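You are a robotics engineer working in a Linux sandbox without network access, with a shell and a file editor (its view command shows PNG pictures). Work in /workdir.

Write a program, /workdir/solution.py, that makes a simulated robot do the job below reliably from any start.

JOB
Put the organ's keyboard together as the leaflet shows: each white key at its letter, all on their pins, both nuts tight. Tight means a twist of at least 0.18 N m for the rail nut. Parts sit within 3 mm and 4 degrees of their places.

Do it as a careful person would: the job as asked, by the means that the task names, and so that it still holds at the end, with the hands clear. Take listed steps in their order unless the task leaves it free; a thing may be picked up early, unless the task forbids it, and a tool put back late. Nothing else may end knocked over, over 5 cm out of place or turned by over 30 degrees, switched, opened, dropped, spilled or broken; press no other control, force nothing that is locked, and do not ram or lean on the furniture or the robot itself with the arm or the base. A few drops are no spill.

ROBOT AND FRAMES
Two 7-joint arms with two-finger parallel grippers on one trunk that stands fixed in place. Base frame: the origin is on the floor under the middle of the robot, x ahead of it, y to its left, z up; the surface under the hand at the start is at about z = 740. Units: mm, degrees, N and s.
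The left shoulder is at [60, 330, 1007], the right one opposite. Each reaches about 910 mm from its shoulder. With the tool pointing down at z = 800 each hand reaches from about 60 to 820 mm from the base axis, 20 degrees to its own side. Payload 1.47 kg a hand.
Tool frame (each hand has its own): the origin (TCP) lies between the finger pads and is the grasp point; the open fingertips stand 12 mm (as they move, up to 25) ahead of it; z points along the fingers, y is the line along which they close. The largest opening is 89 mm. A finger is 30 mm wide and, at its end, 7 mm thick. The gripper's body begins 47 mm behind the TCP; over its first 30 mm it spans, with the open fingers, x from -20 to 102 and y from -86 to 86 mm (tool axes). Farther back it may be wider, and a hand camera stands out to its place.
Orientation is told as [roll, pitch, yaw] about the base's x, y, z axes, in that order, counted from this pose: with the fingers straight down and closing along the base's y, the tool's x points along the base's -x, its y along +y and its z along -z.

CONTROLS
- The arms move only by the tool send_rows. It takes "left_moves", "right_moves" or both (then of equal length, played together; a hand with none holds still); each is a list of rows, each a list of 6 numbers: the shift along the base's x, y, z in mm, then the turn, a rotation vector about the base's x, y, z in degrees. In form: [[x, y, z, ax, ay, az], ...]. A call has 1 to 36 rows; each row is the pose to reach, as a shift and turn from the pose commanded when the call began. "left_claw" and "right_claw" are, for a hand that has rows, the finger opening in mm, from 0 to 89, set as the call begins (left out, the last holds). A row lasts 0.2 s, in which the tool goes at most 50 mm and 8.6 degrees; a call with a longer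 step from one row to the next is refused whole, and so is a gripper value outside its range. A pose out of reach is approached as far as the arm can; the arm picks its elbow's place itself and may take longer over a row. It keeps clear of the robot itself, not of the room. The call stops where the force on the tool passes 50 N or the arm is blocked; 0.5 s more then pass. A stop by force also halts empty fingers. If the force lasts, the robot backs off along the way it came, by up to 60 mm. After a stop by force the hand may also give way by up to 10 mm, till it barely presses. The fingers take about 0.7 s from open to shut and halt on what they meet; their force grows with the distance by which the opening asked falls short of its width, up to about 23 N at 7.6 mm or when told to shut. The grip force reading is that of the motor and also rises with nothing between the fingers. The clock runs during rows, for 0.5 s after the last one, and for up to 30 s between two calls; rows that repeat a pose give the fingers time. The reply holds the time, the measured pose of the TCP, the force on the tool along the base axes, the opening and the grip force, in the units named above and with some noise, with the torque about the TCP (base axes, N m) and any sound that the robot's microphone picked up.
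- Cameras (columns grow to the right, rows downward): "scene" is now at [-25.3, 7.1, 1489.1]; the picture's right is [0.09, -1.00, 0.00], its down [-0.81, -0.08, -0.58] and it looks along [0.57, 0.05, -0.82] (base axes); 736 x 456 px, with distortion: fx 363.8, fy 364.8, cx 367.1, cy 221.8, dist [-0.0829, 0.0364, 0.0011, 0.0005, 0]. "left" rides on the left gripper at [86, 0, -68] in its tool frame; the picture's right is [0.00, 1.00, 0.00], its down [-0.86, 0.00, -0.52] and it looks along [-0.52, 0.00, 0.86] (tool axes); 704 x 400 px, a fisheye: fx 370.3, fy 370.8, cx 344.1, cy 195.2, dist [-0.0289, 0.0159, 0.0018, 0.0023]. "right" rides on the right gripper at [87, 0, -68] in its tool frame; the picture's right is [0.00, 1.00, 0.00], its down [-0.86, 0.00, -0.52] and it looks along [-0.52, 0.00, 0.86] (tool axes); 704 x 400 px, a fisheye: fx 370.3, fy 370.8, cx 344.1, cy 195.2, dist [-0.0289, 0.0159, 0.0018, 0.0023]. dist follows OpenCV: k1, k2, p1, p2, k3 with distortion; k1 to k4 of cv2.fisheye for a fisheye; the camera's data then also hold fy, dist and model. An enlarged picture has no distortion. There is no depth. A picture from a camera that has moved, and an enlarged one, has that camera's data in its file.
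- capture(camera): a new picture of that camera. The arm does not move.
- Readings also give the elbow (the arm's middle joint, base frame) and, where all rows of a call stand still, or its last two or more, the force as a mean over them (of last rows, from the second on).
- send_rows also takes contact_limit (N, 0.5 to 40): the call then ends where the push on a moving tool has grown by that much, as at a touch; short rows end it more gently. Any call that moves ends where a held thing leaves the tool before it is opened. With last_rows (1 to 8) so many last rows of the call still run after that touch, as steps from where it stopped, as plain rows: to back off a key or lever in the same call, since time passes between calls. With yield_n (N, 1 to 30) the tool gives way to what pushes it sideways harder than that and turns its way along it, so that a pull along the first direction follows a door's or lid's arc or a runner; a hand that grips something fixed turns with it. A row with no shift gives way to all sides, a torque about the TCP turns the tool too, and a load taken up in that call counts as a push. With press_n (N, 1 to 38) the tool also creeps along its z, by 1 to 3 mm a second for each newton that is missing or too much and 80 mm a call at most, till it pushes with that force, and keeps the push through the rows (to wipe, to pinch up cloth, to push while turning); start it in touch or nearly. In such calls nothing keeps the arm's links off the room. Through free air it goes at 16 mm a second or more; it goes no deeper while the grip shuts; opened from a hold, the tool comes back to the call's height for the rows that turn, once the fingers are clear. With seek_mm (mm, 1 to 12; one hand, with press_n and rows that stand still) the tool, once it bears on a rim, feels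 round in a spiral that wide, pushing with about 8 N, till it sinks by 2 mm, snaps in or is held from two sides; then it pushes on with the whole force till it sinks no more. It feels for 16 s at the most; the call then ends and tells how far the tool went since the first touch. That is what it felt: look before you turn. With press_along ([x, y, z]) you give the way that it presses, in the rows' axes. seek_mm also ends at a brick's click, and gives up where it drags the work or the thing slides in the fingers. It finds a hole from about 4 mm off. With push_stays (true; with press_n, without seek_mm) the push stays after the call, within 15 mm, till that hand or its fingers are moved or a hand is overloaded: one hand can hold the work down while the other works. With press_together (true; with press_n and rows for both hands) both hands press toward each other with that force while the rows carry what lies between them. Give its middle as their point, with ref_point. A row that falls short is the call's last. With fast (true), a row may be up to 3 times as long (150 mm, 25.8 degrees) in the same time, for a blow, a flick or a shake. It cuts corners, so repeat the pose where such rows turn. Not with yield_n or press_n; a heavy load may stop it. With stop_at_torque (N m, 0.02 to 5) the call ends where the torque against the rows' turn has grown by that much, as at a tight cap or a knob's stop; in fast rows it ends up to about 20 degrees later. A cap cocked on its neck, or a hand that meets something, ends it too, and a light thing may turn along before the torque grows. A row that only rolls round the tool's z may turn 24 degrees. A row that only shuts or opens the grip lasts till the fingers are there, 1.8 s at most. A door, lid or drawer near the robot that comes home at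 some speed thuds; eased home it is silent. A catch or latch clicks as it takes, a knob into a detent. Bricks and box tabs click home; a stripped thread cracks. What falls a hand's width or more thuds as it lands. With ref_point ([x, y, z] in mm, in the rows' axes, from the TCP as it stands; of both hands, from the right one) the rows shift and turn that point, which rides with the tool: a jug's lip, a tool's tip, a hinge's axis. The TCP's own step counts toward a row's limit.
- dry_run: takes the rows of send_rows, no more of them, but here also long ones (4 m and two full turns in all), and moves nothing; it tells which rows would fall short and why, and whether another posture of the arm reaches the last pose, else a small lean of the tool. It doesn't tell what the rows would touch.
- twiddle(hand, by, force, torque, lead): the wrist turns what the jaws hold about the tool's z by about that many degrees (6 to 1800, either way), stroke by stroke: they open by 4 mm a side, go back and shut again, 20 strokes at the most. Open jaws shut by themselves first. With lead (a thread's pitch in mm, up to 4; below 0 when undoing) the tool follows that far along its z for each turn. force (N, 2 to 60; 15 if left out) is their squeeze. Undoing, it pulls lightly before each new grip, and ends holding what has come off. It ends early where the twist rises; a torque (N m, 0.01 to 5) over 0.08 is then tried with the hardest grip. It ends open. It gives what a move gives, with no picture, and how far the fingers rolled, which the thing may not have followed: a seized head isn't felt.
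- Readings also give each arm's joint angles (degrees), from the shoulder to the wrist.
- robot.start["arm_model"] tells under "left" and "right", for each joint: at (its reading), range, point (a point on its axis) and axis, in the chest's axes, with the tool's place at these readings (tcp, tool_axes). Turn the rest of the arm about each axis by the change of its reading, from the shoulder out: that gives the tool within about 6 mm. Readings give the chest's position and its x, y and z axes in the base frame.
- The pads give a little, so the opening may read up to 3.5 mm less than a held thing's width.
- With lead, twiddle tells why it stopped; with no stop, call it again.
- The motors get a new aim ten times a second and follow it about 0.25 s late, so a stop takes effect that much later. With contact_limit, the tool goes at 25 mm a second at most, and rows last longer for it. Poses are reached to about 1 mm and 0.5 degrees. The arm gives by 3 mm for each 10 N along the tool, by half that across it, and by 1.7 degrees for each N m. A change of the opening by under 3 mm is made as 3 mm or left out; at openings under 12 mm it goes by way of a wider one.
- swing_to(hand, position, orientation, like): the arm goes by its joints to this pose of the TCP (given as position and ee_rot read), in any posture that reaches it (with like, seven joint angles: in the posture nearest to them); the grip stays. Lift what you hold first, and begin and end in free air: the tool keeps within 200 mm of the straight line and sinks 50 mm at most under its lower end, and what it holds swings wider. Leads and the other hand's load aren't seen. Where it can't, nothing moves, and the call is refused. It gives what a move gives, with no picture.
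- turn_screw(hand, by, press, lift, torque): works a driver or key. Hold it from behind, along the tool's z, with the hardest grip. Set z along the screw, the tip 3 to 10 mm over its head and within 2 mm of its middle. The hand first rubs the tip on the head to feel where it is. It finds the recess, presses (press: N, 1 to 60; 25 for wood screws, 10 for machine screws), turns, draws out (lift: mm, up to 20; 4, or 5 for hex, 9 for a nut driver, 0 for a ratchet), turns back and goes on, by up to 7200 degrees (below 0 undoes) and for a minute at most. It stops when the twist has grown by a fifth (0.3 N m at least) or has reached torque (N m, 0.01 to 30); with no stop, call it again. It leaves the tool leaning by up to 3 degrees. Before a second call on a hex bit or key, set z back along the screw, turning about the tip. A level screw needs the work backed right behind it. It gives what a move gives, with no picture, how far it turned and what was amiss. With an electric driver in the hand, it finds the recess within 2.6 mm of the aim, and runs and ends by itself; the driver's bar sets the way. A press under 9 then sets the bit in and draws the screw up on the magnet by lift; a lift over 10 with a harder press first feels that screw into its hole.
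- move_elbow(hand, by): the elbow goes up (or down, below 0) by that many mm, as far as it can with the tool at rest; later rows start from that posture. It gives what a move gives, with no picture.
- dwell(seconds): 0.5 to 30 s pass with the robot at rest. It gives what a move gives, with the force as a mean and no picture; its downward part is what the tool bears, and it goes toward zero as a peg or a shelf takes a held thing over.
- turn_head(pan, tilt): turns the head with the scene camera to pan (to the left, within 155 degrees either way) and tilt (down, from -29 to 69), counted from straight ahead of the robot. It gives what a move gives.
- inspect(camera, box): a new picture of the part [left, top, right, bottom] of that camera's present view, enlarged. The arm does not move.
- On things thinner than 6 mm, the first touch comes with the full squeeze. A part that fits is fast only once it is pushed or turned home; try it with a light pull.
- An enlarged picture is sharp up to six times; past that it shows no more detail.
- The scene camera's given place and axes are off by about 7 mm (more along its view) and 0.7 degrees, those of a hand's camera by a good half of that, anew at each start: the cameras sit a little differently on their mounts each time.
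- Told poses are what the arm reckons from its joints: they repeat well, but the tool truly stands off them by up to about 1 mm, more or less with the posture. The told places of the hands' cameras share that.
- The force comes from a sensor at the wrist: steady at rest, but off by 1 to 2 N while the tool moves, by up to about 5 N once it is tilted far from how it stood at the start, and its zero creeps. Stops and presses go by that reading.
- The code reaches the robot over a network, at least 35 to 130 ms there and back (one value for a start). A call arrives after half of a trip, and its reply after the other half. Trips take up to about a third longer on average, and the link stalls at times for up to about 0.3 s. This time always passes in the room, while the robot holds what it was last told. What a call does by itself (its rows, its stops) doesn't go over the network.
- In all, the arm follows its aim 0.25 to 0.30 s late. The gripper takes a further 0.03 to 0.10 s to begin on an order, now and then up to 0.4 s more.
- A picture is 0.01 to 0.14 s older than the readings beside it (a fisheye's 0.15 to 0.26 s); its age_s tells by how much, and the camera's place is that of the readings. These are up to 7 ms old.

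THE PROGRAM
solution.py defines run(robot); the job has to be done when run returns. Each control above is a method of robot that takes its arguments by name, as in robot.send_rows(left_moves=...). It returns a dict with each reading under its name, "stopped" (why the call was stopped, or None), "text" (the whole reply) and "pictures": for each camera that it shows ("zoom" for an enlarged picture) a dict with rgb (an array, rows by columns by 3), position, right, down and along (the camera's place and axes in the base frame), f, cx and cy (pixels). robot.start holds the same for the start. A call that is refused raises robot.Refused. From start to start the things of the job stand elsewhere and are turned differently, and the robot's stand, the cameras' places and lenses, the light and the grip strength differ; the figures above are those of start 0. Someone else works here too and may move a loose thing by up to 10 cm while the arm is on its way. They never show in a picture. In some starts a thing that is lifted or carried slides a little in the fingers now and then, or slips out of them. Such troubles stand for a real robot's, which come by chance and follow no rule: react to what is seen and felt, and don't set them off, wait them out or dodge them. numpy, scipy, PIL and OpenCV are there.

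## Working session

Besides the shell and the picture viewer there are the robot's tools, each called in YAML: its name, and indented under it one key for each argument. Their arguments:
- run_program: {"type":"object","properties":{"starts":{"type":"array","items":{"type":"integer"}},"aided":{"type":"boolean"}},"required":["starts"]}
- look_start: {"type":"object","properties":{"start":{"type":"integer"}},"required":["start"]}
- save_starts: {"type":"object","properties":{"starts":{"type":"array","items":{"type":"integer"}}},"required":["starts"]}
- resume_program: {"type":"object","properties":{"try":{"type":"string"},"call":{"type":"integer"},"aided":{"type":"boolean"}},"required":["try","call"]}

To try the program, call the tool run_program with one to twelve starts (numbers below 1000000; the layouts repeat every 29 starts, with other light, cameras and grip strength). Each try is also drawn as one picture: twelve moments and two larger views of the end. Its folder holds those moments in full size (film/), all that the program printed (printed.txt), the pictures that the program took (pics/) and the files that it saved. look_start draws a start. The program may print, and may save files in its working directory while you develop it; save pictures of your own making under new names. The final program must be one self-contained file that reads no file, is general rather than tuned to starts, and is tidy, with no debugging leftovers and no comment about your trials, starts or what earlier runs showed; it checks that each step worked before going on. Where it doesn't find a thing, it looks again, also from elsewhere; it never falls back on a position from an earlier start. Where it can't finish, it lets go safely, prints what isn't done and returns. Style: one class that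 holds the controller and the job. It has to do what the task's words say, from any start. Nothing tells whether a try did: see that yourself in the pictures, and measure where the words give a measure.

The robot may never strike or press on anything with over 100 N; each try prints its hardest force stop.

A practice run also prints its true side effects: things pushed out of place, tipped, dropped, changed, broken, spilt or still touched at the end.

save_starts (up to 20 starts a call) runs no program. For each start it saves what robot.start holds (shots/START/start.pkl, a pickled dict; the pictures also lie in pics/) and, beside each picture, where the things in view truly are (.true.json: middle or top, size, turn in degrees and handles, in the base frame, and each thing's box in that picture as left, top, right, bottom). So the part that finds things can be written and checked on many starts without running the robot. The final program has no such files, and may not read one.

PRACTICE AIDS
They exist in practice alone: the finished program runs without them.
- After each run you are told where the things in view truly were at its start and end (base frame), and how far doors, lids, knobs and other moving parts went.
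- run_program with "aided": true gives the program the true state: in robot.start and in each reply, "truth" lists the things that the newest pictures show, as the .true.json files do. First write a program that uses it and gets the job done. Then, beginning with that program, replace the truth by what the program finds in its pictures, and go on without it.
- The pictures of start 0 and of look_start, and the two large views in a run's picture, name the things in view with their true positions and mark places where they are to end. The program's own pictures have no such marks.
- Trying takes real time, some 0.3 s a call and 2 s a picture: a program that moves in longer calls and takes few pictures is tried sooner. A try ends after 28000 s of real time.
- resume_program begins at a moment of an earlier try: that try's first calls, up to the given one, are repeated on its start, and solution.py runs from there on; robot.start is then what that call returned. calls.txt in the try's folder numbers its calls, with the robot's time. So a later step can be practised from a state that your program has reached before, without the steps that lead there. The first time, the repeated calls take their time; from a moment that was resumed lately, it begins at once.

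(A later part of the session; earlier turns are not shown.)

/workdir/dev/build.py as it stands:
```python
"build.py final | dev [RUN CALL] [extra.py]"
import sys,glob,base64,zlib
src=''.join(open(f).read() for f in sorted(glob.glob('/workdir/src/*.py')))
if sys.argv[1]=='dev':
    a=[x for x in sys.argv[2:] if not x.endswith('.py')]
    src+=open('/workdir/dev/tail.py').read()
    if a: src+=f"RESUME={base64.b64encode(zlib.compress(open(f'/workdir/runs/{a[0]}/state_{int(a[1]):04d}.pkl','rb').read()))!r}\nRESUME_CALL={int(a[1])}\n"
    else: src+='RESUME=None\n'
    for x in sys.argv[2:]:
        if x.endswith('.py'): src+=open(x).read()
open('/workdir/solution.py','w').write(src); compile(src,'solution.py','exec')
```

```bash
cd /workdir && sed -n 430,830p src/f_job.py
```

```text
                if height is not None:
                    cost = height + self.strain(hand, self.bed @ pose @ grip.pose)
                    options.append(Record(hand=hand, grip=grip, pose=pose, cost=cost))
            ways += sorted(options, key=lambda way: way.cost)[:1]
        return sorted(ways, key=lambda way: way.cost + way.grip.cost)

    def direct_plan(self, part, ways, room):
        """The cheapest way to take a part by one of the ways that get it on, or None."""
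        best = None
        for way in ways:
            if best and way.cost + way.grip.cost >= best.cost:
                break
            for spin in spins_for(part.name, way.grip.side):
                if plan := self.approach(way.hand, part, way.grip, room, spin):
                    plan.cost, plan.seat_pose = plan.cost + way.cost, way.pose
                    best = plan if best is None or plan.cost < best.cost else best
        return best

    def fetch_plan(self, part, side, room):
        """The cheapest way to take a part at all; a skew grip turns a bar on the table as the fingers close."""
        shape, others, best = KINDS[part.name].shape, self.room([part]), None
        skews = (15, -15, 30, -30, 45, -45) if part.name != 'nut' and stands_on_table(part.pose) else ()
        for grip, turn, hand in itertools.product(grips_for(part.name, side), (*spins_for(part.name, side), *skews),
                                                  SHOULDERS):
            swept = np.linspace(0, turn, abs(turn) // 5 + 1)[1:] if skews else ()
            if best and grip.cost + 5 * len(swept) >= best.cost:
                continue
            plan, pivot = self.approach(hand, part, grip, room, turn), flat(grip.hold)
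            if plan and (best is None or plan.cost < best.cost) and all(
                    gap(shape, raised(part.pose @ pivot @ flat(yaw=yaw) @ inverse(pivot), 3), others) > 2
                    for yaw in swept):
                best = plan
        return best

    def plan(self, parts, hands=tuple(SHOULDERS)):
        """The best way to take one of the parts, or None. The hands named are preferred."""
        room, ways = self.room(), functools.lru_cache(self.ways)
        choices = [(part, side) for part in parts for side in sides_up(part)]
        plans = []
        for (part, side), hand in itertools.product(choices, SHOULDERS):
            if plan := self.direct_plan(part, [way for way in ways(part.name, side) if way.hand == hand], room):
                plan.cost += 30 * (hand not in hands) + 30 * bool(side)
                plans.append(plan)
        if all(plan.cost > 110 for plan in plans):
            for plan in filter(None, (self.fetch_plan(part, side, room) for part, side in choices)):
                plan.cost += 110
                plans.append(plan)
        return min(plans, key=lambda plan: plan.cost, default=None)

    def resting_place(self, side):
        """A free place for the held part with this side up, if possible one from which it gets on; or None.

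        The pose is as far above the table as the fingers need.
        """
        held, room = self.held, self.room()
        fingers, tool = gripper(round(held.width + 12)), lying(held.name, side) @ held.grip
        drop = max(0, 1 - carry(tool, fingers.corners)[:, 2].min())
        if drop > 7:
            return None
        ways, options = self.ways(held.name, side), []
        for place in free_places(held.name, side, np.array([470, SHOULDERS[held.hand][1] / 3]), room):
            tool = raised(place, drop) @ held.grip
            if (reaches(held.hand, raised(tool, LOOK_HEIGHT)) and self.strain(held.hand, tool) == 0
                    and gap(fingers, raised(tool, 5), room) > 4):
                plan = self.direct_plan(Record(name=held.name, pose=place), ways, room)
                options.append((plan.cost - ways[0].cost - ways[0].grip.cost if plan else 999, raised(place, drop)))
                if options[-1][0] < 12 or len(options) > 60:
                    break
        return min(options, key=lambda option: option[0])[1] if options else None

    def fingertip_plan(self, spots, room):
        """The hand and tool pose that put the closed fingers' lowest edge on one of the spots."""
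        plans = []
        for spot, hand, yaw, pitch in itertools.product(spots, SHOULDERS, (0, 180), PITCHES):
            tool = (spot @ flat(yaw=yaw) @ frame(turn=(0, pitch, 0)) @ DOWN
                    @ frame((15 * np.sign(pitch), 0, -tips_ahead(0))))
            if reaches(hand, tool) and reaches(hand, raised(tool, 35)):
                cost = abs(pitch) + sum(apart(self.aim[hand], tool)) / 10 + self.strain(hand, tool)
                plans.append(Record(hand=hand, tool=tool, cost=cost))
        for plan in sorted(plans, key=lambda each: each.cost):
            if gap(gripper(0), raised(plan.tool, 4), room) > 1.5:
                return plan
        raise Trouble('no fingertip can get there')

    # ---- handling one part

    def grasp(self, hand, name, grip, tool):
        """Feels its way to a tool pose and closes the fingers on a part."""
        opening = self.width(hand)
        if self.feel(hand, tool, 5) > 3:
            self.failed.append((hand, tool))
            raise Trouble(f'a finger landed on something by the {name} part')
        width = self.set_fingers(hand, 0)
        if abs(width - grip.width) > 2.2:
            self.failed.append((hand, tool))
            self.set_fingers(hand, opening)
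            raise Trouble(f'the fingers closed to {width} mm, not on the {name} part')
        self.held = Record(name=name, hand=hand, grip=grip.pose, side=grip.side, width=width, measured=False)

    def pick_up(self, parts):
        """Takes one of the parts and lifts it clear; returns the plan it followed."""
        plan, looked = self.plan(parts), []
        while plan and plan.hand not in looked:
            looked.append(plan.hand)
            parts, name = [plan.part], plan.part.name
            self.travel(plan.hand, drawn_back(plan.tool, LOOK_HEIGHT), LOOK_OPENING)
            self.sight(plan.hand, plan.part)
            if plan.part.name != name:
                raise Trouble(f'the key taken for {name} is {plan.part.name}')
            plan = self.plan(parts, [plan.hand])
        if plan is None:
            self.drag(parts[0])
            raise Trouble(f'no hand could get round the {parts[0].name} part')
        self.travel(plan.hand, drawn_back(plan.tool, 40), plan.opening)
        self.forget(plan.part)
        try:
            self.grasp(plan.hand, plan.part.name, plan.grip, plan.tool)
        except Trouble:
            self.lose(plan.part)
            raise
        self.straight(plan.hand, drawn_back(plan.tool, 42), stride=10)
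        self.measure_held()
        return plan

    def drag(self, part):
        """Draws a part that the fingers cannot get round into the open, with a fingertip on its top."""
        shape, others = KINDS[part.name].shape, self.room([part])
        top = top_side(shape, part.pose)
        top = top[np.hypot(*(top - centre_of(part))[:, :2].T) < 15]
        spot = *centre_of(part)[:2], top[:, 2].max()
        plan = self.fingertip_plan([flat(*spot, yaw) for yaw in range(0, 180, 45)], self.room())
        homeward = unit((450, 0, spot[2]) - np.array(spot))

        def openness(shift):
            gaps = [min(gap(shape, shifted(part.pose, u * shift + (0, 0, 3)), others),
                        gap(gripper(0), shifted(plan.tool, u * shift), others)) for u in span(0.2, 1, 0.2)]
            return sum(np.minimum(gaps, 3)) + shift @ homeward / 40

        shift = max((carry(flat(yaw=yaw), (45, 0, 0)) for yaw in range(0, 360, 20)), key=openness)
        self.travel(plan.hand, raised(plan.tool, 30), 0)
        self.lose(part)
        self.feel(plan.hand, raised(plan.tool, -6), 3)
        start = self.aim[plan.hand]
        self.send(plan.hand, glide(plan.hand, start, shifted(start, shift), 3), press_n=5, press_along=[0, 0, -1])

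    def hand_over(self, grip):
        """The other hand takes the held bar with a grip on its next side."""
        name, giver, taker = self.held.name, self.held.hand, OTHER[self.held.hand]
        shape, room = KINDS[name].shape, self.room()
        turned = frame(turn=(-45 if taker == 'left' else 45, 0, 0)) @ flat(yaw=180) @ DOWN @ inverse(grip.pose)
        places = [shifted(turned, (x, y, TABLE + z) - carry(turned, shape.middle))
                  for z in (85, 110, 150) for x in (480, 440) for y in (0, 50, -50)]
        place = min(places, key=lambda each: sum(
            self.strain(hand, each @ pose) + 10 * max(0, 15 - gap(gripper(50), each @ pose, room))
            for hand, pose in ((giver, self.held.grip), (taker, grip.pose))) + 10 * max(0, 15 - gap(shape, each, room)))
        self.travel(giver, place @ self.held.grip)
        self.measure_held()
        if (grip := taking_over(giver, name, self.held.grip)) is None:
            return
        tool, back = self.held_pose() @ grip.pose, frame((0, 0, -75))
        self.travel(taker, tool @ back, grip.width + 14)
        try:
            self.straight(taker, tool @ frame((0, 0, -35)), stride=15)
            self.grasp(taker, name, grip, tool)
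            self.set_fingers(giver, self.width(giver) + 14)
        finally:
            empty = giver if self.held and self.held.hand == taker else taker
            self.straight(empty, self.aim[empty] @ back, stride=15)
        self.measure_held()

    def let_go(self, rise):
        """Opens the fingers a little and draws them up; returns the part as it was left."""
        hand, part = self.held.hand, self.unhold()
        self.set_fingers(hand, self.width(hand) + 4.5)
        self.send(hand, glide(hand, self.aim[hand], raised(self.aim[hand], rise), 12))
        return part

    def put_down(self):
        """Lays the held part on a free spot of the table, as nearly upright as the grip allows."""
        side, place = next(((side, place) for side in (0, 1, 3, 2) if (place := self.resting_place(side)) is not None),
                           (None, None))
        if place is None:
            raise Trouble(f'there is no room to put the {self.held.name} part down')
        held = self.held
        self.travel(held.hand, raised(place, 42) @ held.grip)
        if held.measured:
            self.measure_held()
            self.travel(held.hand, raised(place, 42) @ held.grip)
        left = self.feel(held.hand, raised(place, -1.5) @ held.grip, 2.5)
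        if left > 7 and held.measured:
            self.clutter = np.r_[self.clutter, ring(carry(place, KINDS[held.name].shape.skin[:, :3])[:, :2], TABLE + left)]
            raise Trouble(f'something lies where the {held.name} part was to be put down')
        part = self.let_go(45)
        if held.measured and side == held.side == 0:
            part.pose = flat(*part.pose[:2, 3], TABLE, yaw_of(part.pose))
            self.loose.append(part)
        else:
            self.lose(part)

    # ---- seating a part

    def line_up(self, seat, pose):
        """Holds the part above its seat; returns the organ's pose as seen from there, and the height to let go at."""
        held, hover = self.held, self.bed @ raised(pose, seat.entry + 14)
        for _ in range(3):
            self.travel(held.hand, hover @ held.grip)
            view = self.measure_held(carry(self.bed, BED.corners))
            height = self.release_height(seat, held.hand, held.grip, held.width, self.bed @ pose, self.room(), 0)
            if height is not None and abs(misplaced(held.name, self.held_pose(), hover)).max() < 4:
                return self.bed_in(view), height
            if height is None:
                break
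        raise Trouble(f'the {held.name} part has slid too far in the fingers')

    def slide_on(self, place, entry, height):
        """Lets the held part down over its pins or studs; a first touch is only the rim of a hole."""
        self.settle(raised(place, entry))
        target, left = raised(self.aim[self.held.hand], height - entry), np.inf
        for limit in (3, 6, 6, 6):
            before, left = left, self.feel(self.held.hand, target, limit)
            if left < 1.5 or left > before - 1:
                break

    def slot_in(self, place, height):
        """Works the strip into its slots: one end first, then along to that slot's back, then the other end."""
        hand, grip = self.held.hand, self.held.grip
        sign = -1 if grip[0, 3] > 0 else 1

        def pose(inward, across, up, tilt, swing):
            return nudged(place, np.array([-sign * inward, across, up, 0, sign * tilt, swing]), np.array([110 * sign, 0, 0]))

        wiggle, low = np.sin(np.arange(25) * np.pi / 4), max(height, 15)
        poses = [pose(4, 1.3 * wave, up, 3, 0) for wave, up in zip(wiggle, np.linspace(25, low, 25))]
        poses += [pose(inward, 0, low, 3, 0) for inward in np.linspace(4, -1.2, 6)]
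        poses += [pose(-1.2, 0, low, tilt, 0.34 * wave) for wave, tilt in zip(wiggle, np.linspace(3, 0, 25))]
        self.settle(raised(poses[0], 3))
        self.send(hand, [each @ grip for each in poses + [pose(0, 0, height, 0, 0)] * 2], contact_limit=20)

    def put_on(self, seat, pose):
        """Lets the held part down on its seat, and lets go once it is seen to be well on its way."""
        hand, name = self.held.hand, self.held.name
        for nudge in ((0, 0), (0, 0.9), (0, -0.9), (1.2, 0), (-1.2, 0)):
            bed, height = self.line_up(seat, pose)
            if name == 'strip':
                self.slot_in(bed @ pose @ flat(*nudge), height)
            else:
                self.slide_on(bed @ pose @ seat.bias @ flat(*nudge), seat.entry, height)
            self.measure_held()
            if misplaced(name, self.held_pose(), bed @ pose)[:, 2].max() < seat.engaged:
                seat.part = Record(name=name, pose=self.bed @ pose)
                self.let_go(45)
                return
            self.straight(hand, raised(self.aim[hand], 25), stride=8)
        raise Trouble(f'the {seat.label} does not slide down')

    def height_at(self, spot):
        """Feels with a fingertip how far above a spot the surface is; a part that hangs is helped down gently."""
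        plan = self.fingertip_plan([spot], self.room())
        self.travel(plan.hand, raised(plan.tool, 30), 0)
        for limit in (3, 7):
            self.feel(plan.hand, raised(plan.tool, -6), limit)
            if (height := self.tool(plan.hand)[2, 3] - plan.tool[2, 3]) < 2.5:
                break
        self.straight(plan.hand, raised(plan.tool, 30), stride=15)
        return height

    def check_seated(self, seat):
        if any(abs(self.height_at(self.bed @ probe)) > 2.8 for probe in seat.probes):
            self.lose(seat.part)
            raise Trouble(f'the {seat.label} does not sit right')

    # ---- the nuts

    def stroke_plan(self, nut):
        """The hand, grip and sweep for turning a nut in strokes; the tool leans if the stud is far off."""
        room, best = self.room([nut]), None
        for sweep, grip, spin, hand in itertools.product((120, 90, 60), grips_for('nut', 0), spins_for('nut', 0),
                                                         SHOULDERS):
            cost, start = grip.cost + (120 - sweep) / 3, flat(yaw=spin) @ grip.pose
            if best and cost >= best.cost or abs(grip.pitch) > 25:
                continue
            tools = [raised(nut.pose, rise) @ flat(yaw=-turn) @ start for turn in span(0, sweep, 15) for rise in (0, -7)]
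            twists = [twist_of(hand, tool) for tool in tools]
            cost += max(self.strain(hand, tool) for tool in tools) + abs(np.mean(twists)) / 50
            if (np.ptp(twists) < 180 and (best is None or cost < best.cost) and reaches(hand, raised(tools[0], 40))
                    and all(reaches(hand, tool) and gap(gripper(NUT_OPENING), tool, room) > 0.5 for tool in tools)):
                best = Record(hand=hand, grip=start, width=grip.width, sweep=sweep, cost=cost)
        if best is None:
            raise Trouble('no hand can turn the nut')
        return best

    def stroke(self, plan, place, sink):
        """Turns a nut by one stroke and goes back open; returns the angle at which it resisted, or None."""
        hand = plan.hand
        turn = [raised(place, -sink * u) @ flat(yaw=-plan.sweep * u) @ plan.grip for u in span(0, 1, 6 / plan.sweep)]
        stopped = self.send(hand, turn[1:], stop_at_torque=self.TIGHT)
        turned = np.clip(-yaw_of(self.tool(hand) @ inverse(place @ plan.grip)), 1, plan.sweep)
        self.set_fingers(hand, NUT_OPENING)
        self.move(hand, [raised(place, -sink) @ flat(yaw=-angle) @ plan.grip for angle in span(0, turned, 8)[-2::-1]])
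        return turned if stopped and 'torque' in stopped else None

    def tighten(self, nut):
        """Runs a nut down in strokes until it resists, twice running, with more than the twist wanted."""
        plan = self.stroke_plan(nut)
        hand, resisted = plan.hand, None
        self.travel(hand, raised(nut.pose @ plan.grip, 40), NUT_OPENING)
        place = self.bed_in(self.close_up(hand, carry(self.bed, BED.corners))) @ inverse(self.bed) @ nut.pose
        thread = THREAD_TOP - RAIL_TOP
        if self.feel(hand, place @ plan.grip, 5) > 3:
            self.failed.append((hand, place @ plan.grip))
            raise Trouble('a finger landed on something by the nut')
        for _ in range(12 * 360 // plan.sweep):
            if abs(self.set_fingers(hand, 0) - plan.width) > 3:
                break
            sink = min(plan.sweep / 360, thread)
            before, resisted = resisted, self.stroke(plan, place, sink)
            place, thread = raised(place, -sink), thread - sink
            if before and resisted and resisted < 50:
                nut.pose = place
                self.rise(hand, 130)
                return
        self.set_fingers(hand, NUT_OPENING)
        self.lose(nut)
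        raise Trouble('the nut does not get tight')

    # ---- the job

    def recover(self):
        """Backs off from whatever went wrong, lays down what is held, and finds what is lost."""
        if self.held or self.lost:
            for hand in SHOULDERS:
                self.rise(hand, 115)
        if self.held:
            self.put_down()
        self.account_for_parts()

    def bring_part(self, seat):
        """Gets a part onto a seat, or a step nearer to it. Parts that lie on others or on the organ go first."""
        parts = [part for part in self.loose if part.name == seat.name]
        for part, pose in itertools.product(parts, seat.poses):
            if (abs(misplaced(seat.name, part.pose, self.bed @ pose)) < (2.5, 2.5, 7 if seat.name == 'nut' else 2.5)).all():
                self.forget(part)
                seat.part = Record(name=seat.name, pose=self.bed @ pose)
                return
        parts = [part for part in self.loose if lies_on_something(part)] or parts
        if not parts:
            raise Trouble(f'no {seat.name} part is in sight')
        plan = self.pick_up(parts)
        if plan.seat_pose is not None and plan.part.name == seat.name:
            self.put_on(seat, plan.seat_pose)
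            return
        if plan.grip.side and plan.part.name != 'nut' and (grip := taking_over(plan.hand, plan.part.name, self.held.grip)):
            self.hand_over(grip)
        self.put_down()

    def complete(self, seat):
        self.failed = []
        if not self.missing() or seat.name in self.missing():
            self.leads = self.look_around()
        for _ in range(self.ATTEMPTS):
            try:
                self.recover()
                if not seat.part:
                    self.bring_part(seat)
                if seat.part:
                    self.tighten(seat.part) if seat.name == 'nut' else self.check_seated(seat)
                    seat.done = True
                    return
            except (Trouble, self.robot.Refused) as trouble:
                print(f'{seat.label}: {trouble}')
        raise Trouble(f'the {seat.label} could not be fitted')

    def withdraw(self):
        """Sets down whatever is still held, right where it is, and takes the hands away."""
        if self.held:
            hand = self.held.hand
            self.feel(hand, raised(self.aim[hand], TABLE + 10 - self.aim[hand][2, 3]), 2.5)
            self.let_go(45)
        for hand in SHOULDERS:
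            self.park(hand)

    def run(self):
        try:
            self.get_bearings()
            for seat in self.seats:
                if not seat.done:
                    self.complete(seat)
        except (Trouble, self.robot.Refused) as trouble:
            print(f'Giving up: {trouble}. Not done: {", ".join(seat.label for seat in self.seats if not seat.done)}.')
        with contextlib.suppress(Trouble, self.robot.Refused):
            self.withdraw()


def run(robot):
    KeyboardAssembler(robot).run()
```

```bash
cd /workdir && python3 dev/build.py dev && cat dev/tail.py && cat dev/brief.py
```

```text
# ======== development harness ========
import pickle, time, base64, zlib, traceback
np.set_printoptions(precision=1, suppress=True, linewidth=200)
DEV = Record(calls=0, t0=time.time(), job=None, fits=[])
_fit = fit
def fit(views, shape, pose, blockers, *a, **k):
    r = _fit(views, shape, pose, blockers, *a, **k)
    if len(views) == 1 and getattr(views[0], 'tag', None): DEV.fits.append((views[0], shape, Record(**vars(r)), blockers))
    return r
def _name(shape):
    return 'bed' if shape is BED else next((n for n, k in KINDS.items() if k.shape is shape), '?')
def _flush():
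    if not DEV.fits: return
    view = DEV.fits[0][0]; best = {}
    for v, s, r, b in DEV.fits:
        k = tuple((carry(r.pose, s.middle)[:2] // 30).tolist())
        if k not in best or r.support > best[k][1].support: best[k] = (s, r, b)
    print('   fit', view.tag, ' '.join(f'{_name(s)}:{r.support:.2f}' for v, s, r, b in DEV.fits))
    im = np.ascontiguousarray((255 * (view.rgb / 255) ** .75).astype(np.uint8)[..., ::-1])
    for k, (s, r, b) in best.items():
        for u in project(view, carry(r.pose, visible_edges(view, s, r.pose, b)[0])): cv2.circle(im, (int(u[0] + .5), int(u[1] + .5)), 1, (255, 255, 0) if s is BED else (0, 255, 0), -1)
    cv2.imwrite(f'fit_{view.tag}.jpg', im, [cv2.IMWRITE_JPEG_QUALITY, 88]); DEV.fits = []
class Spy:
    def __init__(s, robot): s.r = robot; s.start = robot.start; s.Refused = robot.Refused
    def __getattr__(s, name):
        def call(**k):
            _flush(); DEV.calls += 1
            r = getattr(s.r, name)(**k)
            if r.get('stopped') and 'as much as was asked' not in r['stopped'] and 'torque' not in r['stopped']: print('   STOP', DEV.calls, r['t'], r['stopped'][:90], r['left_position'], r['right_position'])
            if name in ('move_elbow', 'swing_to'): print('   ', name, DEV.calls, k['hand'], _j(DEV.job, k['hand']), '->', np.round(r[k['hand'] + '_joint angles']).astype(int).tolist())
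            for line in r.get('text', '').split('\n'):
                if any(w in line for w in ('thud', 'crack', 'click', 'hear')): print('   HEARD', DEV.calls, line[:120])
            return r
        return call
def _wrap(name, show):
    old = getattr(KeyboardAssembler, name)
    def new(self, *a, **k):
        DEV.before = self.held and self.held.grip
        r = old(self, *a, **k)
        text = show(self, r, *a, **k)
        if text is not None: print(f'[{DEV.calls} t={self.reading["t"]:.0f} real={time.time() - DEV.t0:.0f}] {name}: {text}')
        return r
    setattr(KeyboardAssembler, name, new)
def _light(self):
    s = {k: v for k, v in self.__dict__.items() if k not in ('robot', 'leads')}
    s['reading'] = {k: v for k, v in s['reading'].items() if k not in ('pictures', 'truth', 'arm_model')}
    s['lenses'] = {c: {k: v for k, v in p.items() if k != 'rgb'} for c, p in s['lenses'].items()}
    return s
def _small(view): return dict(jpg=cv2.imencode('.png', view.rgb.astype(np.uint8))[1], f=view.f, centre=view.centre, pose=view.pose, hands=[(2 * s.solids[0][:, 1].min(), p) for s, p in view.hands])
def _tag(self, view, hand, points):
    view.tag = f'{DEV.calls:04d}'; pickle.dump(dict(state=_light(self), hand=hand, views=[_small(view)]), open(f'view_{view.tag}.pkl', 'wb'))
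def _keep(kind):
    def keep(self, views, *a):
        DEV.views = views = views if isinstance(views, list) else [views]
        pickle.dump(dict(state=_light(self), args=a, views=[_small(v) for v in views]), open(f'{kind}_{DEV.calls:04d}.pkl', 'wb'))
    return keep
def _j(self, h): return np.round(self.reading[h + '_joint angles']).astype(int).tolist()
def _p(p): return f'{p.name}{centre_of(p).round().astype(int).tolist()}' + ('' if stands_on_table(p.pose) else f'up{p.pose[2, :3]}') + f'{getattr(p, "support", 0):.2f}'
def _scanned(self, r, centre):
    ims = []
    for view in DEV.views[:2]:
        im = np.ascontiguousarray((255 * (view.rgb / 255) ** .65).astype(np.uint8)[..., ::-1])
        for p in self.loose:
            s = KINDS[p.name].shape
            for u in project(view, carry(p.pose, visible_edges(view, s, p.pose, self.things([p]))[0])): im[int(u[1] + .5), int(u[0] + .5)] = (0, 255, 0)
        ims.append(im[60:620])
    cv2.imwrite(f'scan_{DEV.calls:04d}.jpg', np.hstack(ims), [cv2.IMWRITE_JPEG_QUALITY, 92])
    new = [p for p in self.loose if not hasattr(p, 'old')]
    for p in new: p.old = 1
    return f'SCAN {centre[:2].round()} found ' + ' '.join(_p(p) for p in new if hasattr(p, 'support')) + f' missing {self.missing()}'
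def _bearings(s, r):
    for p in s.loose: p.old = 1
    return ' '.join(_p(p) for p in s.loose) + f' clutter {len(s.clutter)} missing {s.missing()}'
_wrap('close_up', _tag); _wrap('look_down_on', _keep('scan')); _wrap('overview', _keep('survey')); _wrap('scan', _scanned); _wrap('get_bearings', _bearings)
_wrap('calibrate', lambda s, r, h: f'{h} bed {r} mount {s.mount[h][:3, 3]} {turn_of(s.mount[h])}')
_wrap('pick_up', lambda s, p, *a: f'{p.part.name} {p.hand} side {p.grip.side} hold {p.grip.hold} pitch {p.grip.pitch} open {p.opening} twist {twist_of(p.hand, p.tool):.0f} direct {p.seat_pose is not None} dw {s.held.width - p.grip.width:.1f} {_j(s, p.hand)}')
_wrap('measure_held', lambda s, r, *a: f'{step_between(inverse(DEV.before), inverse(s.held.grip))}')
_wrap('settle', lambda s, r, place: f'{misplaced(s.held.name, s.held_pose(), place).ravel()}')
_wrap('feel', lambda s, r, h, t, l: f'left {r:.1f} F {s.reading[h + "_force"]} stop {bool(s.reading["stopped"])}' if s.held or s.reading['stopped'] else None)
_wrap('bed_in', lambda s, r, *a: f'{step_between(s.bed, r)}')
_wrap('height_at', lambda s, r, *a: f'{r:.1f}')
_wrap('stroke', lambda s, r, p, *a: None if r is None else f'RESIST {r:.0f} of {p.sweep}')
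_wrap('hand_over', lambda s, r, g: f'HANDED to {s.held.hand} side {s.held.side} hold {g.hold} {_j(s, "left")} {_j(s, "right")}')
_wrap('put_down', lambda s, r: f'PUT {_p(s.loose[-1]) if not s.lost else s.lost[-1]}')
_wrap('drag', lambda s, r, p: f'DRAG {_p(p)}')
_wrap('let_go', lambda s, r, *a: next((f'{misplaced(r.name, r.pose, x.part.pose).ravel()}' for x in s.seats if x.part and not x.done), None))
_old_recover = KeyboardAssembler.recover
def _recover(self):
    pickle.dump(_light(self), open(f'state_{DEV.calls:04d}.pkl', 'wb')); print(f'--- {next(s for s in self.seats if not s.done).label} (call {DEV.calls})')
    return _old_recover(self)
KeyboardAssembler.recover = _recover
def run(robot):
    import builtins; log = open('log.txt', 'w', buffering=1); global print
    print = lambda *a: builtins.print(*a, file=log)
    spy = Spy(robot)
    if RESUME is None: job = KeyboardAssembler(spy)
    else:
        job = KeyboardAssembler.__new__(KeyboardAssembler); job.__dict__.update(pickle.loads(zlib.decompress(base64.b64decode(RESUME)))); job.robot = spy
        DEV.calls = RESUME_CALL; job.get_bearings = lambda: None; job.leads = job.look_around()
        globals()['_light'] = (lambda f: lambda s: {k: v for k, v in f(s).items() if k != 'get_bearings'})(_light)
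    DEV.job = job
    try: (EXTRA or type(job).run)(job)
    except Exception: print(traceback.format_exc(limit=-4)); builtins.print(traceback.format_exc(limit=-1))
    finally: _flush(); print('END', DEV.calls, f'real={time.time() - DEV.t0:.0f}')
EXTRA = None
import sys,re,glob
for run in [r for a in sys.argv[1:] for r in sorted(glob.glob(f'/workdir/runs/{a}*'))]:
    print('=====',run[14:]); last=shown=prev=None; H=[]; R=[]; tries={}
    for l in open(f'{run}/log.txt'):
        l=l.rstrip(); s=re.sub(r' t=\d+ real=\d+','',l)
        if l.startswith('---'): seat=l; continue
        if 'pick_up:' in l: last=re.sub(r'pick_up: |\[[-\d, ]+\]$','',s); continue
        if 'height_at' in l: H.append(float(l.split()[-1])); continue
        if 'RESIST' in l: R.append(l.split()[-3]); continue
        if 'settle:' in l: tries[last]=tries.get(last,0)+1; continue
        if 'get_bearings' in l:
            if not l.endswith('[]'): print(l[l.index('clutter'):])
            continue
        if l.startswith('[') and not any(w in l for w in ('SCAN','HANDED','PUT','DRAG')) or l.startswith('   fit') or 'move_elbow' in l or 'swing_to' in l or 'left the tool' in l or 'HEARD' in l: continue
        if l==prev: continue
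        prev=l
        if last!=shown and not l.startswith('END'): print('  ',last); shown=last
        print(re.sub(r'scan: |put_down: |hand_over: | \[[-\d, ]+\] \[[-\d, ]+\]$| missing \[\]','',s)[:170])
    print('touch',min(H,default=0),max(H,default=0),'resist',*R,'pecks',[(k.split(' side')[0],v) for k,v in tries.items() if v>1])
```

run_program:
  starts: [0]

```text
start 0: the program ran to its end; ended at 1543 s after 724 calls; force stops 0; side effects: none; picture: runs/025_start0/film.png
truly, at the start (base frame, mm): white organ key middle [570.0, -332.0, 749.0], turned -99.0 degrees; black organ key middle [610.0, 332.0, 754.0], turned -88.0 degrees; white organ key middle [526.0, 284.0, 749.0], turned -81.0 degrees; black organ key middle [632.0, 181.0, 754.0], turned -91.0 degrees; white organ key middle [549.0, 133.0, 749.0], turned 99.0 degrees; white organ key middle [605.0, -539.0, 749.0], turned 150.0 degrees; black organ key middle [627.0, -282.0, 754.0], turned -87.0 degrees; white organ key middle [668.0, 375.0, 749.0], turned -96.0 degrees; black organ key middle [615.0, -385.0, 754.0], turned -88.0 degrees; white organ key middle [582.0, -425.0, 749.0], turned -87.0 degrees; black organ key middle [813.0, -255.0, 754.0], turned 127.0 degrees; white organ key middle [593.0, 224.0, 749.0], turned 94.0 degrees; wide organ key middle [593.0, -229.0, 749.0], turned 98.0 degrees; front strip middle [380.0, -37.0, 751.0], turned -117.0 degrees; hold-down rail middle [505.0, 438.0, 746.0], turned 4.0 degrees; rail nut middle [829.0, -398.0, 748.0], turned -107.0 degrees
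truly, at the end (base frame, mm): white organ key middle [666.0, 32.0, 771.0], turned -90.0 degrees; black organ key middle [690.0, -74.0, 776.0], turned -90.0 degrees; white organ key middle [666.0, 8.0, 771.0], turned -90.0 degrees; black organ key middle [690.0, 23.0, 776.0], turned -90.0 degrees; white organ key middle [666.0, -15.0, 771.0], turned -90.0 degrees; white organ key middle [666.0, -38.0, 771.0], turned -90.0 degrees; black organ key middle [691.0, -5.0, 776.0], turned -90.0 degrees; white organ key middle [666.0, -62.0, 771.0], turned -90.0 degrees; black organ key middle [690.0, -47.0, 776.0], turned -90.0 degrees; white organ key middle [666.0, -85.0, 771.0], turned -90.0 degrees; black organ key middle [690.0, -100.0, 776.0], turned -90.0 degrees; white organ key middle [665.0, -109.0, 771.0], turned -90.0 degrees; wide organ key middle [666.0, -132.0, 771.0], turned -90.0 degrees; front strip middle [571.0, -50.0, 763.0], turned -90.0 degrees; hold-down rail middle [724.0, -49.0, 788.0], turned -90.0 degrees; rail nut middle [724.0, -162.0, 802.0], turned -109.0 degrees
```

```bash
cd /workdir && python3 dev/brief.py 025 && tail -60 runs/025_start0/log.txt | cut -c1-200
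```

```text
===== 025_start0
   [69] D left side 0 hold -80 pitch 0 open 22 twist -14 direct True dw -0.3 
key E: a finger landed on something by the E part
[107] SCAN [551. 133.] found E[462, 109, 749]0.97
   [250] wide C right side 0 hold -80 pitch 0 open 32 twist 2 direct False dw -0.1 
[256] PUT wide C[460, -120, 749]0.00
   [291] black left side 0 hold -72 pitch 0 open 21 twist -2 direct True dw -0.5 
black key 1: the black part slipped out of the fingers
[304] SCAN [577. 182.] found black[565, 235, 754]0.82
   [417] black right side 0 hold 2 pitch 8 open 21 twist -36 direct False dw 0.3 
[424] PUT black[460, -121, 754]0.00
   [509] nut right side 0 hold 0 pitch 16 open 34 twist 100 direct True dw -0.1 
left nut: the nut part slipped out of the fingers
[520] SCAN [ 661. -399.] found nut[694, -398, 748]0.77
END 724 real=2299
touch -0.7 0.6 resist 112 24 8 7 pecks []
[487 t=1007 real=1541] settle: [ 0.6 -0.4 -0.6  0.4 -0.4  0.3]
[489 t=1012 real=1550] feel: left 0.8 F [-0.8, -1.7, 0.8] stop False
[490 t=1012 real=1551] measure_held: [-0.4  0.1 -0.8 -0.   0.7 -0. ]
   fit 0490 rail:0.74
[492 t=1015 real=1553] let_go: [-0.5  0.4  2.7 -0.2  0.4  0.2]
[494 t=1020 real=1559] feel: left 6.2 F [-1.0, -1.3, 0.9] stop True
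[495 t=1021 real=1560] height_at: 0.2
    swing_to 498 left [33, 21, -7, 96, 20, 57, -74] -> [0, -41, 0, 104, 0, 116, 0]
    swing_to 499 right [0, -40, 0, 104, 0, 116, 0] -> [15, 20, 1, 93, 0, 68, 108]
[501 t=1034 real=1575] feel: left 6.4 F [0.0, 0.3, 0.8] stop True
[502 t=1035 real=1576] height_at: 0.4
--- left nut (call 502)
   fit 0504 nut:0.72
[509 t=1047 real=1593] measure_held: [-0.6  0.2  0.7  0.   0.1  0. ]
[509 t=1047 real=1593] pick_up: nut right side 0 hold 0 pitch 16 open 34 twist 100 direct True dw -0.1 [7, 54, -14, 62, -5, 67, 101]
   fit 0509 nut:0.64 nut:0.64 nut:0.64
   STOP 510 1049.1 stopped in row 6 (right hand): the held thing left the tool; the commanded pose is now the [260.1, 330.0, 1237.5] [661.5, -396.8, 844.8]
left nut: the nut part slipped out of the fingers
--- left nut (call 511)
[520 t=1059 real=1622] scan: SCAN [ 661. -399.] found nut[694, -398, 748]0.77 missing []
   fit 0522 nut:0.76
[527 t=1081 real=1650] measure_held: [ 0.1  0.2  1.  -0.2  0.1  0. ]
[527 t=1081 real=1650] pick_up: nut right side 0 hold 0 pitch 16 open 34 twist 70 direct True dw -0.1 [12, 39, -18, 92, -5, 45, 72]
   fit 0527 nut:0.64 nut:0.64 nut:0.64
[529 t=1086 real=1662] measure_held: [-0.  -0.   0.1 -0.1 -0.1 -0. ]
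[529 t=1086 real=1662] bed_in: [ 0.6 -0.2  1.   0.2 -0.1 -0.1]
   fit 0529 nut:0.78 bed:0.63
[531 t=1089 real=1666] settle: [ 0.4 -0.3 -0.1  0.4 -0.3 -0.1]
[533 t=1093 real=1673] feel: left 0.9 F [0.3, 0.4, 0.3] stop False
[534 t=1093 real=1675] measure_held: [-0.1  0.   0.1 -0.1 -0.1 -0. ]
   fit 0534 nut:0.60 nut:0.60 nut:0.60
[536 t=1096 real=1679] let_go: [0.6 0.  1.4 0.6 0.  1.4]
    swing_to 538 right [26, 24, 14, 96, -10, 45, 14] -> [0, -41, 0, 105, 0, 116, 0]
    swing_to 539 left [0, -40, 0, 104, 0, 116, 0] -> [20, 22, 0, 88, 0, 70, 53]
[541 t=1104 real=1690] bed_in: [ 0.5 -0.1  1.1  0.1 -0.2 -0. ]
   fit 0541 bed:0.64
[614 t=1298 real=1957] stroke: RESIST 112 of 120
[618 t=1304 real=1964] stroke: RESIST 24 of 120
--- right nut (call 619)
    swing_to 621 left [33, 19, -3, 98, -7, 59, 64] -> [0, -41, 0, 105, 0, 116, 0]
    swing_to 622 right [0, -40, 0, 104, 0, 116, 0] -> [-5, 32, 0, 74, 0, 74, -4]
   fit 0624 nut:0.75
[629 t=1322 real=1981] measure_held: [-0.7  0.2  1.9 -0.  -0.2  0. ]
[629 t=1322 real=1981] pick_up: nut right side 0 hold 0 pitch 16 open 34 twist -4 direct True dw -0.1 [-6, 62, 1, 52, 1, 51, -4]
   fit 0629 nut:0.63 nut:0.63 nut:0.63
[631 t=1326 real=1987] measure_held: [ 0.1 -0.  -0.1  0.1 -0.1  0. ]
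[631 t=1326 real=1988] bed_in: [ 0.1 -0.7 -0.2 -0.  -0.1 -0. ]
   fit 0631 nut:0.72 bed:0.69
[632 t=1328 real=1990] settle: [-0.2 -0.1  0.1 -0.2 -0.1  0.1]
[634 t=1331 real=1996] feel: left 1.6 F [0.2, 0.2, 0.2] stop False
[635 t=1332 real=1998] feel: left 1.6 F [-0.3, 0.0, 2.0] stop False
[636 t=1332 real=1999] measure_held: [ 0.1  0.   0.2  0.  -0.3  0. ]
   fit 0636 nut:0.66
[638 t=1335 real=2001] let_go: [ 0.2 -0.5  1.3  0.2 -0.6  1.3]
[640 t=1337 real=2005] bed_in: [ 0.2 -0.2  0.6  0.1 -0.2 -0.1]
   fit 0640 bed:0.74
[717 t=1534 real=2287] stroke: RESIST 8 of 120
[721 t=1538 real=2294] stroke: RESIST 7 of 120
    swing_to 724 right [4, 15, 16, 103, -4, 62, -39] -> [0, -40, 0, 104, 0, 116, 0]
END 724 real=2299
```

View /workdir/runs/025_start0/film.png

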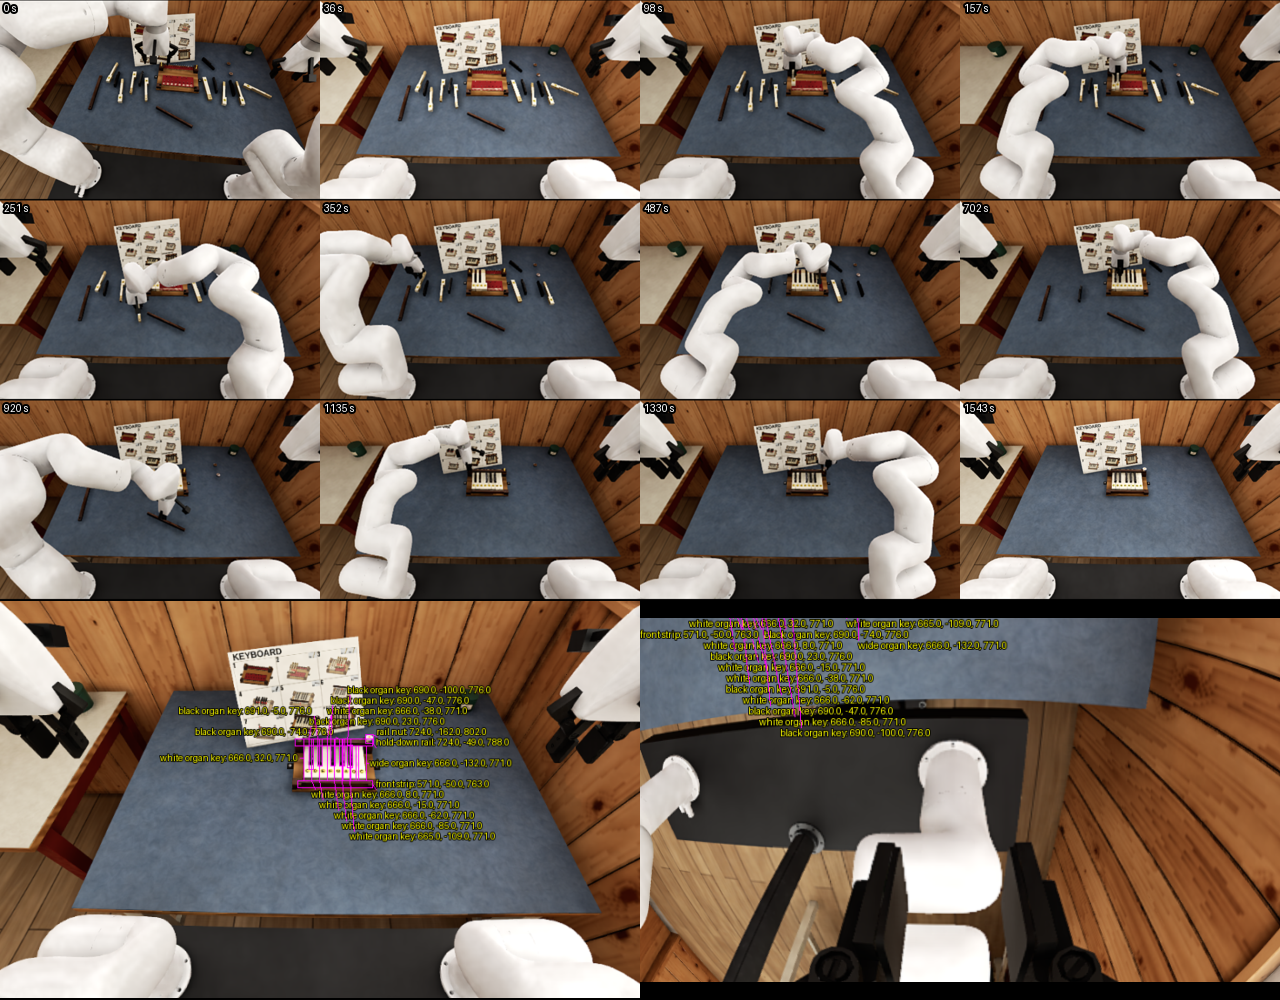

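```bash
cd /workdir && sed -n '/--- key E (call/,/--- key F/p' runs/025_start0/log.txt | cut -c1-200 | head -50; sed -n '/--- front strip/,/--- left nut/p' runs/025_start0/log.txt | cut -c1-200 | head -40; sed -n 95,108p runs/025_start0/calls.txt | cut -c1-250
```

```text
--- key E (call 87)
    swing_to 90 left [28, 20, 8, 98, -9, 56, 40] -> [0, -41, 0, 105, 0, 116, 0]
    swing_to 91 right [0, -40, 0, 104, 0, 116, 0] -> [29, 16, 12, 99, -3, 66, -144]
   fit 0093 E:0.88 F:0.27 G:0.31 A:0.37 B:0.61 wide C:0.56 black:0.72
[95 t=194 real=278] feel: left 7.8 F [0.2, -0.1, 0.6] stop True
key E: a finger landed on something by the E part
--- key E (call 95)
    swing_to 98 right [37, 47, 14, 53, -11, 80, -141] -> [0, -40, 0, 105, 0, 116, 0]
    swing_to 99 left [0, -40, 0, 105, 0, 116, 0] -> [-10, -9, 26, 116, 4, 73, -6]
[107 t=209 real=323] scan: SCAN [551. 133.] found E[462, 109, 749]0.97 missing []
    swing_to 109 left [-8, -9, 35, 136, 6, 27, 1] -> [0, -41, 0, 105, 0, 116, 0]
    swing_to 110 right [0, -40, 0, 104, 0, 116, 0] -> [32, 4, 12, 114, -1, 63, -141]
   fit 0112 E:0.84 F:0.35 G:0.25 A:0.39 B:0.62 wide C:0.54 strip:0.80
[117 t=253 real=369] measure_held: [ 0.6 -0.1 -0.1  0.  -0.  -0.1]
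[117 t=253 real=369] pick_up: E right side 0 hold -80 pitch 0 open 22 twist -142 direct True dw -0.3 [38, 35, 11, 94, -8, 52, -137]
   fit 0117 E:0.77
[119 t=260 real=381] measure_held: [-0.2 -0.   0.2  0.  -0.1 -0. ]
[119 t=260 real=381] bed_in: [ 0.2 -0.2  0.1  0.1 -0.2 -0. ]
   fit 0119 E:0.88 bed:0.66
[121 t=263 real=385] settle: [-0.4  0.1  0.1 -0.3 -0.1 -0. ]
[123 t=267 real=393] feel: left 1.8 F [-0.2, 0.8, -0.4] stop False
[124 t=268 real=394] feel: left 1.3 F [0.4, 2.5, 0.9] stop False
[125 t=268 real=395] measure_held: [ 0.   0.1 -0.   0.   0.   0.1]
   fit 0125 E:0.78
[127 t=271 real=398] let_go: [-0.3 -0.4  3.1 -0.3 -0.5  2.4]
[129 t=276 real=405] feel: left 6.0 F [-0.1, 0.1, 1.2] stop True
[130 t=277 real=406] height_at: -0.0
[132 t=282 real=413] feel: left 6.0 F [0.1, 0.0, 0.4] stop True
[133 t=284 real=416] height_at: -0.0
--- key F (call 133)
--- front strip (call 444)
    swing_to 447 right [41, 15, -17, 103, 5, 62, 21] -> [0, -41, 0, 105, 0, 116, 0]
    swing_to 448 left [0, -40, 0, 104, 0, 116, 0] -> [27, -13, 16, 132, 4, 61, -71]
   fit 0450 strip:0.97
[455 t=942 real=1435] measure_held: [-0.3 -0.  -0.1  0.  -0.4 -0.1]
[455 t=942 real=1435] pick_up: strip left side 0 hold 0 pitch 0 open 19 twist 68 direct True dw 0.0 [30, 16, 20, 124, -8, 41, -63]
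   fit 0455 strip:0.83
    move_elbow 456 left [30, 16, 20, 124, -8, 41, -63] -> [30, 16, 20, 124, -8, 41, -63]
[458 t=946 real=1442] measure_held: [ 0.9  0.   0.2  0.   0.9 -0. ]
[458 t=946 real=1442] bed_in: [-0.3  0.3 -0.1 -0.  -0.1  0. ]
   fit 0458 strip:0.83 bed:0.82
[461 t=949 real=1448] settle: [ 0.1 -0.2 -0.4  0.3 -0.2 -0.7]
[464 t=962 real=1469] measure_held: [-0.9 -0.1 -0.2  0.  -1.2 -0.1]
   fit 0464 strip:0.82
[466 t=964 real=1473] let_go: [ 0.4  1.1 17.9 -0.9  1.2 12.6]
[468 t=970 real=1479] feel: left 5.4 F [0.0, -0.8, 0.2] stop True
[469 t=971 real=1481] height_at: -0.6
[471 t=976 real=1488] feel: left 5.4 F [-0.2, -0.6, 0.8] stop True
[472 t=978 real=1490] height_at: -0.6
--- hold-down rail (call 472)
   fit 0474 rail:0.89
[479 t=993 real=1513] measure_held: [ 2.2 -0.3 -2.1  0.   0.4 -0.1]
[479 t=993 real=1513] pick_up: rail left side 0 hold -105 pitch 16 open 27 twist 17 direct True dw 0.4 [5, -12, -26, 165, -5, 11, -12]
   fit 0479 rail:0.60 rail:0.53 rail:0.70
    move_elbow 480 left [5, -12, -26, 165, -5, 11, -12] -> [5, -12, -26, 165, -5, 11, -12]
[482 t=1002 real=1532] measure_held: [-0.2  0.   0.7 -0.  -0.3  0.1]
[482 t=1002 real=1532] bed_in: [ 0.2 -0.3  0.3 -0.1 -0.1 -0. ]
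   fit 0482 rail:0.74 bed:0.82
[487 t=1007 real=1541] settle: [ 0.6 -0.4 -0.6  0.4 -0.4  0.3]
[489 t=1012 real=1550] feel: left 0.8 F [-0.8, -1.7, 0.8] stop False
[490 t=1012 real=1551] measure_held: [-0.4  0.1 -0.8 -0.   0.7 -0. ]
   fit 0490 rail:0.74
[492 t=1015 real=1553] let_go: [-0.5  0.4  2.7 -0.2  0.4  0.2]
[494 t=1020 real=1559] feel: left 6.2 F [-1.0, -1.3, 0.9] stop True
[495 t=1021 real=1560] height_at: 0.2
    swing_to 498 left [33, 21, -7, 96, 20, 57, -74] -> [0, -41, 0, 104, 0, 116, 0]
    swing_to 499 right [0, -40, 0, 104, 0, 116, 0] -> [15, 20, 1, 93, 0, 68, 108]
[501 t=1034 real=1575] feel: left 6.4 F [0.0, 0.3, 0.8] stop True
[502 t=1035 real=1576] height_at: 0.4
--- left nut (call 502)
95 194.4 s send_rows
96 196.0 s send_rows
97 197.2 s send_rows
98 200.8 s swing_to
99 202.4 s swing_to
100 204.2 s send_rows
101 204.2 s inspect
102 205.7 s send_rows
103 205.7 s inspect
104 207.2 s send_rows
105 207.2 s inspect
106 208.6 s send_rows
107 208.7 s inspect
108 235.2 s send_rows
```

```bash
cd /workdir && cat dev/far.py; cat dev/mock.py; ls runs shots | head -80
```

```text
from mock import *
import itertools
for run,name in (('020_start17','nut'),('021_start3','nut'),('020_start16','rail')):
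    job=make(run); job.loose=[p for p in job.loose if p.name==name]; room=job.room()
    print(run,'walls',room.walls,'clutter',job.clutter[:,:2].mean(0) if len(job.clutter) else None,np.ptp(job.clutter[:,:2],axis=0) if len(job.clutter) else None,'leaflet',job.leaflet[:2,3],S.yaw_of(job.leaflet))
    for p in job.loose:
        hand=min(S.SHOULDERS,key=lambda h:np.linalg.norm(S.SHOULDERS[h]-p.pose[:3,3]))
        print(' ',S.centre_of(p).round(),round(S.yaw_of(p.pose)),'dist',np.linalg.norm((S.centre_of(p)-S.SHOULDERS[hand])[:2]).round())
        for pitch in (16,25,35,45):
            out=[]
            for g in S.grips_for(name,0):
                if abs(g.pitch)!=pitch: continue
                for spin in S.spins_for(name,0):
                    t=p.pose@S.flat(yaw=spin)@g.pose; l=S.drawn_back(t,70)
                    out.append((round(S.stretch_of(hand,t)),round(S.stretch_of(hand,l)),round(S.twist_of(hand,t)),g.hold,round(S.gap(S.gripper(round(g.width+9)),t,room),1),round(S.gap(S.gripper(50),l,room),1)))
            print('    ',pitch,[tuple(map(float,o)) for o in sorted(out)[:3]])
"kinematic mock: mock.py MODE RUN..."
from viz import *
import random,traceback,re
from scipy.spatial.transform import Rotation as R
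class Bot:
    class Refused(Exception): pass
    def __init__(s):
        s.T={h:S.resting(h) for h in S.SHOULDERS}; s.w={h:89 for h in S.SHOULDERS}; s.start=dict(s.read(),pictures={}); s.n=0; s.grab=None; s.strokes=0
    def read(s,stopped=None):
        r={'stopped':stopped,'t':0}
        for h,T in s.T.items(): r.update({f'{h}_position':T[:3,3].tolist(),f'{h}_ee_rot':R.from_matrix((T@S.DOWN)[:3,:3]).as_euler('xyz',degrees=True).tolist(),f'{h}_gripper_width':s.w[h],f'{h}_joint angles':[0]*7})
        return r
    def send_rows(s,**k):
        h='left' if 'left_moves' in k else 'right'; rows=np.array(k[h+'_moves']); s.n+=1; assert np.isfinite(rows).all() and 0<len(rows)<=36
        P=[S.frame(r[:3])@S.frame(s.T[h][:3,3],r[3:])@S.frame(-s.T[h][:3,3])@s.T[h] for r in rows]
        for a,b in zip([s.T[h]]+P,P):
            d,g=S.apart(a,b); assert d<50 and g<8.6,(d,g)
        s.T[h]=P[-1]
        if h+'_claw' in k: s.w[h]=k[h+'_claw'] or s.grab or 0; assert 0<=s.w[h]<=89
        if 'stop_at_torque' in k:
            s.strokes+=1
            if s.strokes%5>=3: s.T[h]=P[2]; return s.read('torque')
        return s.read()
    def swing_to(s,hand,position,orientation,like): s.T[hand]=S.frame(position,R.from_euler('xyz',orientation,degrees=True).as_rotvec(degrees=True))@S.DOWN; return s.read()
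class Job(S.KeyboardAssembler):
    def get_bearings(s): pass
    def sight(s,h,p): pass
    def close_up(s,*a): pass
    def bed_in(s,v): return s.bed
    def measure_held(s,*a): s.held.measured=True
    def look_around(s): yield from ()
    def lose(s,p): s.gone=S.Record(name=p.name,pose=S.plainest(p.name,p.pose)); super().lose(p)
    def scan(s,c):
        s.robot.grab=None; s.picture=lambda *a:None; s.look_down_on(np.r_[c[:2],S.TABLE]); p=s.gone; p.pose=S.plainest(p.name,S.raised(p.pose,S.TABLE-S.carry(p.pose,S.KINDS[p.name].shape.corners)[:,2].min())); s.loose.append(p); s.log.append('scan')
    def grasp(s,h,n,g,t):
        s.robot.grab=g.width; super().grasp(h,n,g,t); s.robot.grab=None
        s.log.append(f'{h[0]}'+(f's{g.side}' if g.side else '')+(f'p{g.pitch}' if g.pitch else '')+(f'h{g.hold}' if g.hold!=S.KINDS[n].holds[0] else ''))
    def height_at(s,spot): super().height_at(spot); return 0
    def tighten(s,n): s.robot.grab=24.5; super().tighten(n); s.robot.grab=None
    def drag(s,p): s.log.append('DRAG'); super().drag(p); s.gone.pose=S.shifted(s.gone.pose,(s.aim[s.last][:3,3]-S.centre_of(p))*(1,1,0))
    def travel(s,h,*a): s.last=h; super().travel(h,*a)
    def complete(s,seat):
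        s.log=[]; t=time.time()
        try: super().complete(seat)
        finally: print(f'{seat.name}:'+','.join(s.log)+(f'({time.time()-t:.0f}s)' if time.time()-t>12 else ''),end=' ',flush=True)
def make(run):
    st=pickle.load(open(sorted(glob.glob(f'/workdir/runs/{run}/state_*.pkl'))[0],'rb'))
    job=Job(Bot()); job.__dict__.update({k:st[k] for k in ('table','bed','leaflet','clutter','loose')})
    for p in job.loose: p.pose=S.flat(*p.pose[:2,3],S.TABLE,S.yaw_of(p.pose))
    return job
if __name__=='__main__':
  for run in sys.argv[2:]:
    job=make(run); print('\n==',run,job.missing()); rng=random.Random(run)
    if sys.argv[1]=='tumble':
        for p in job.loose:
            if rng.random()<.5 or p.name=='nut':
                side=rng.choice((1,3,1,3,2)); p.pose=S.plainest(p.name,S.flat(*S.centre_of(p)[:2],S.TABLE,S.yaw_of(p.pose))@S.lying(p.name,side))
    try: job.run()
    except Exception: print(traceback.format_exc(limit=-3))
runs:
002_start1
003_start0
004_start0
005_start0
006_start0
007_start1
008_start0
009_start0
010_start0
011_start0
012_start1
012_start16
013_start13
013_start17
013_start18
013_start2
013_start8
013_start9
014_start0
015_start0
016_start0
017_start0
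018_start0
019_start0
019_start3
020_start1
020_start16
020_start17
020_start2
020_start4
020_start5
021_start3
021_start7
022_start17
022_start3
022_start8
022_start9
023_start0
024_start0
025_start0

shots:
0
1
10
11
12
13
14
15
16
17
18
19
2
3
4
5
6
7
8
9
```

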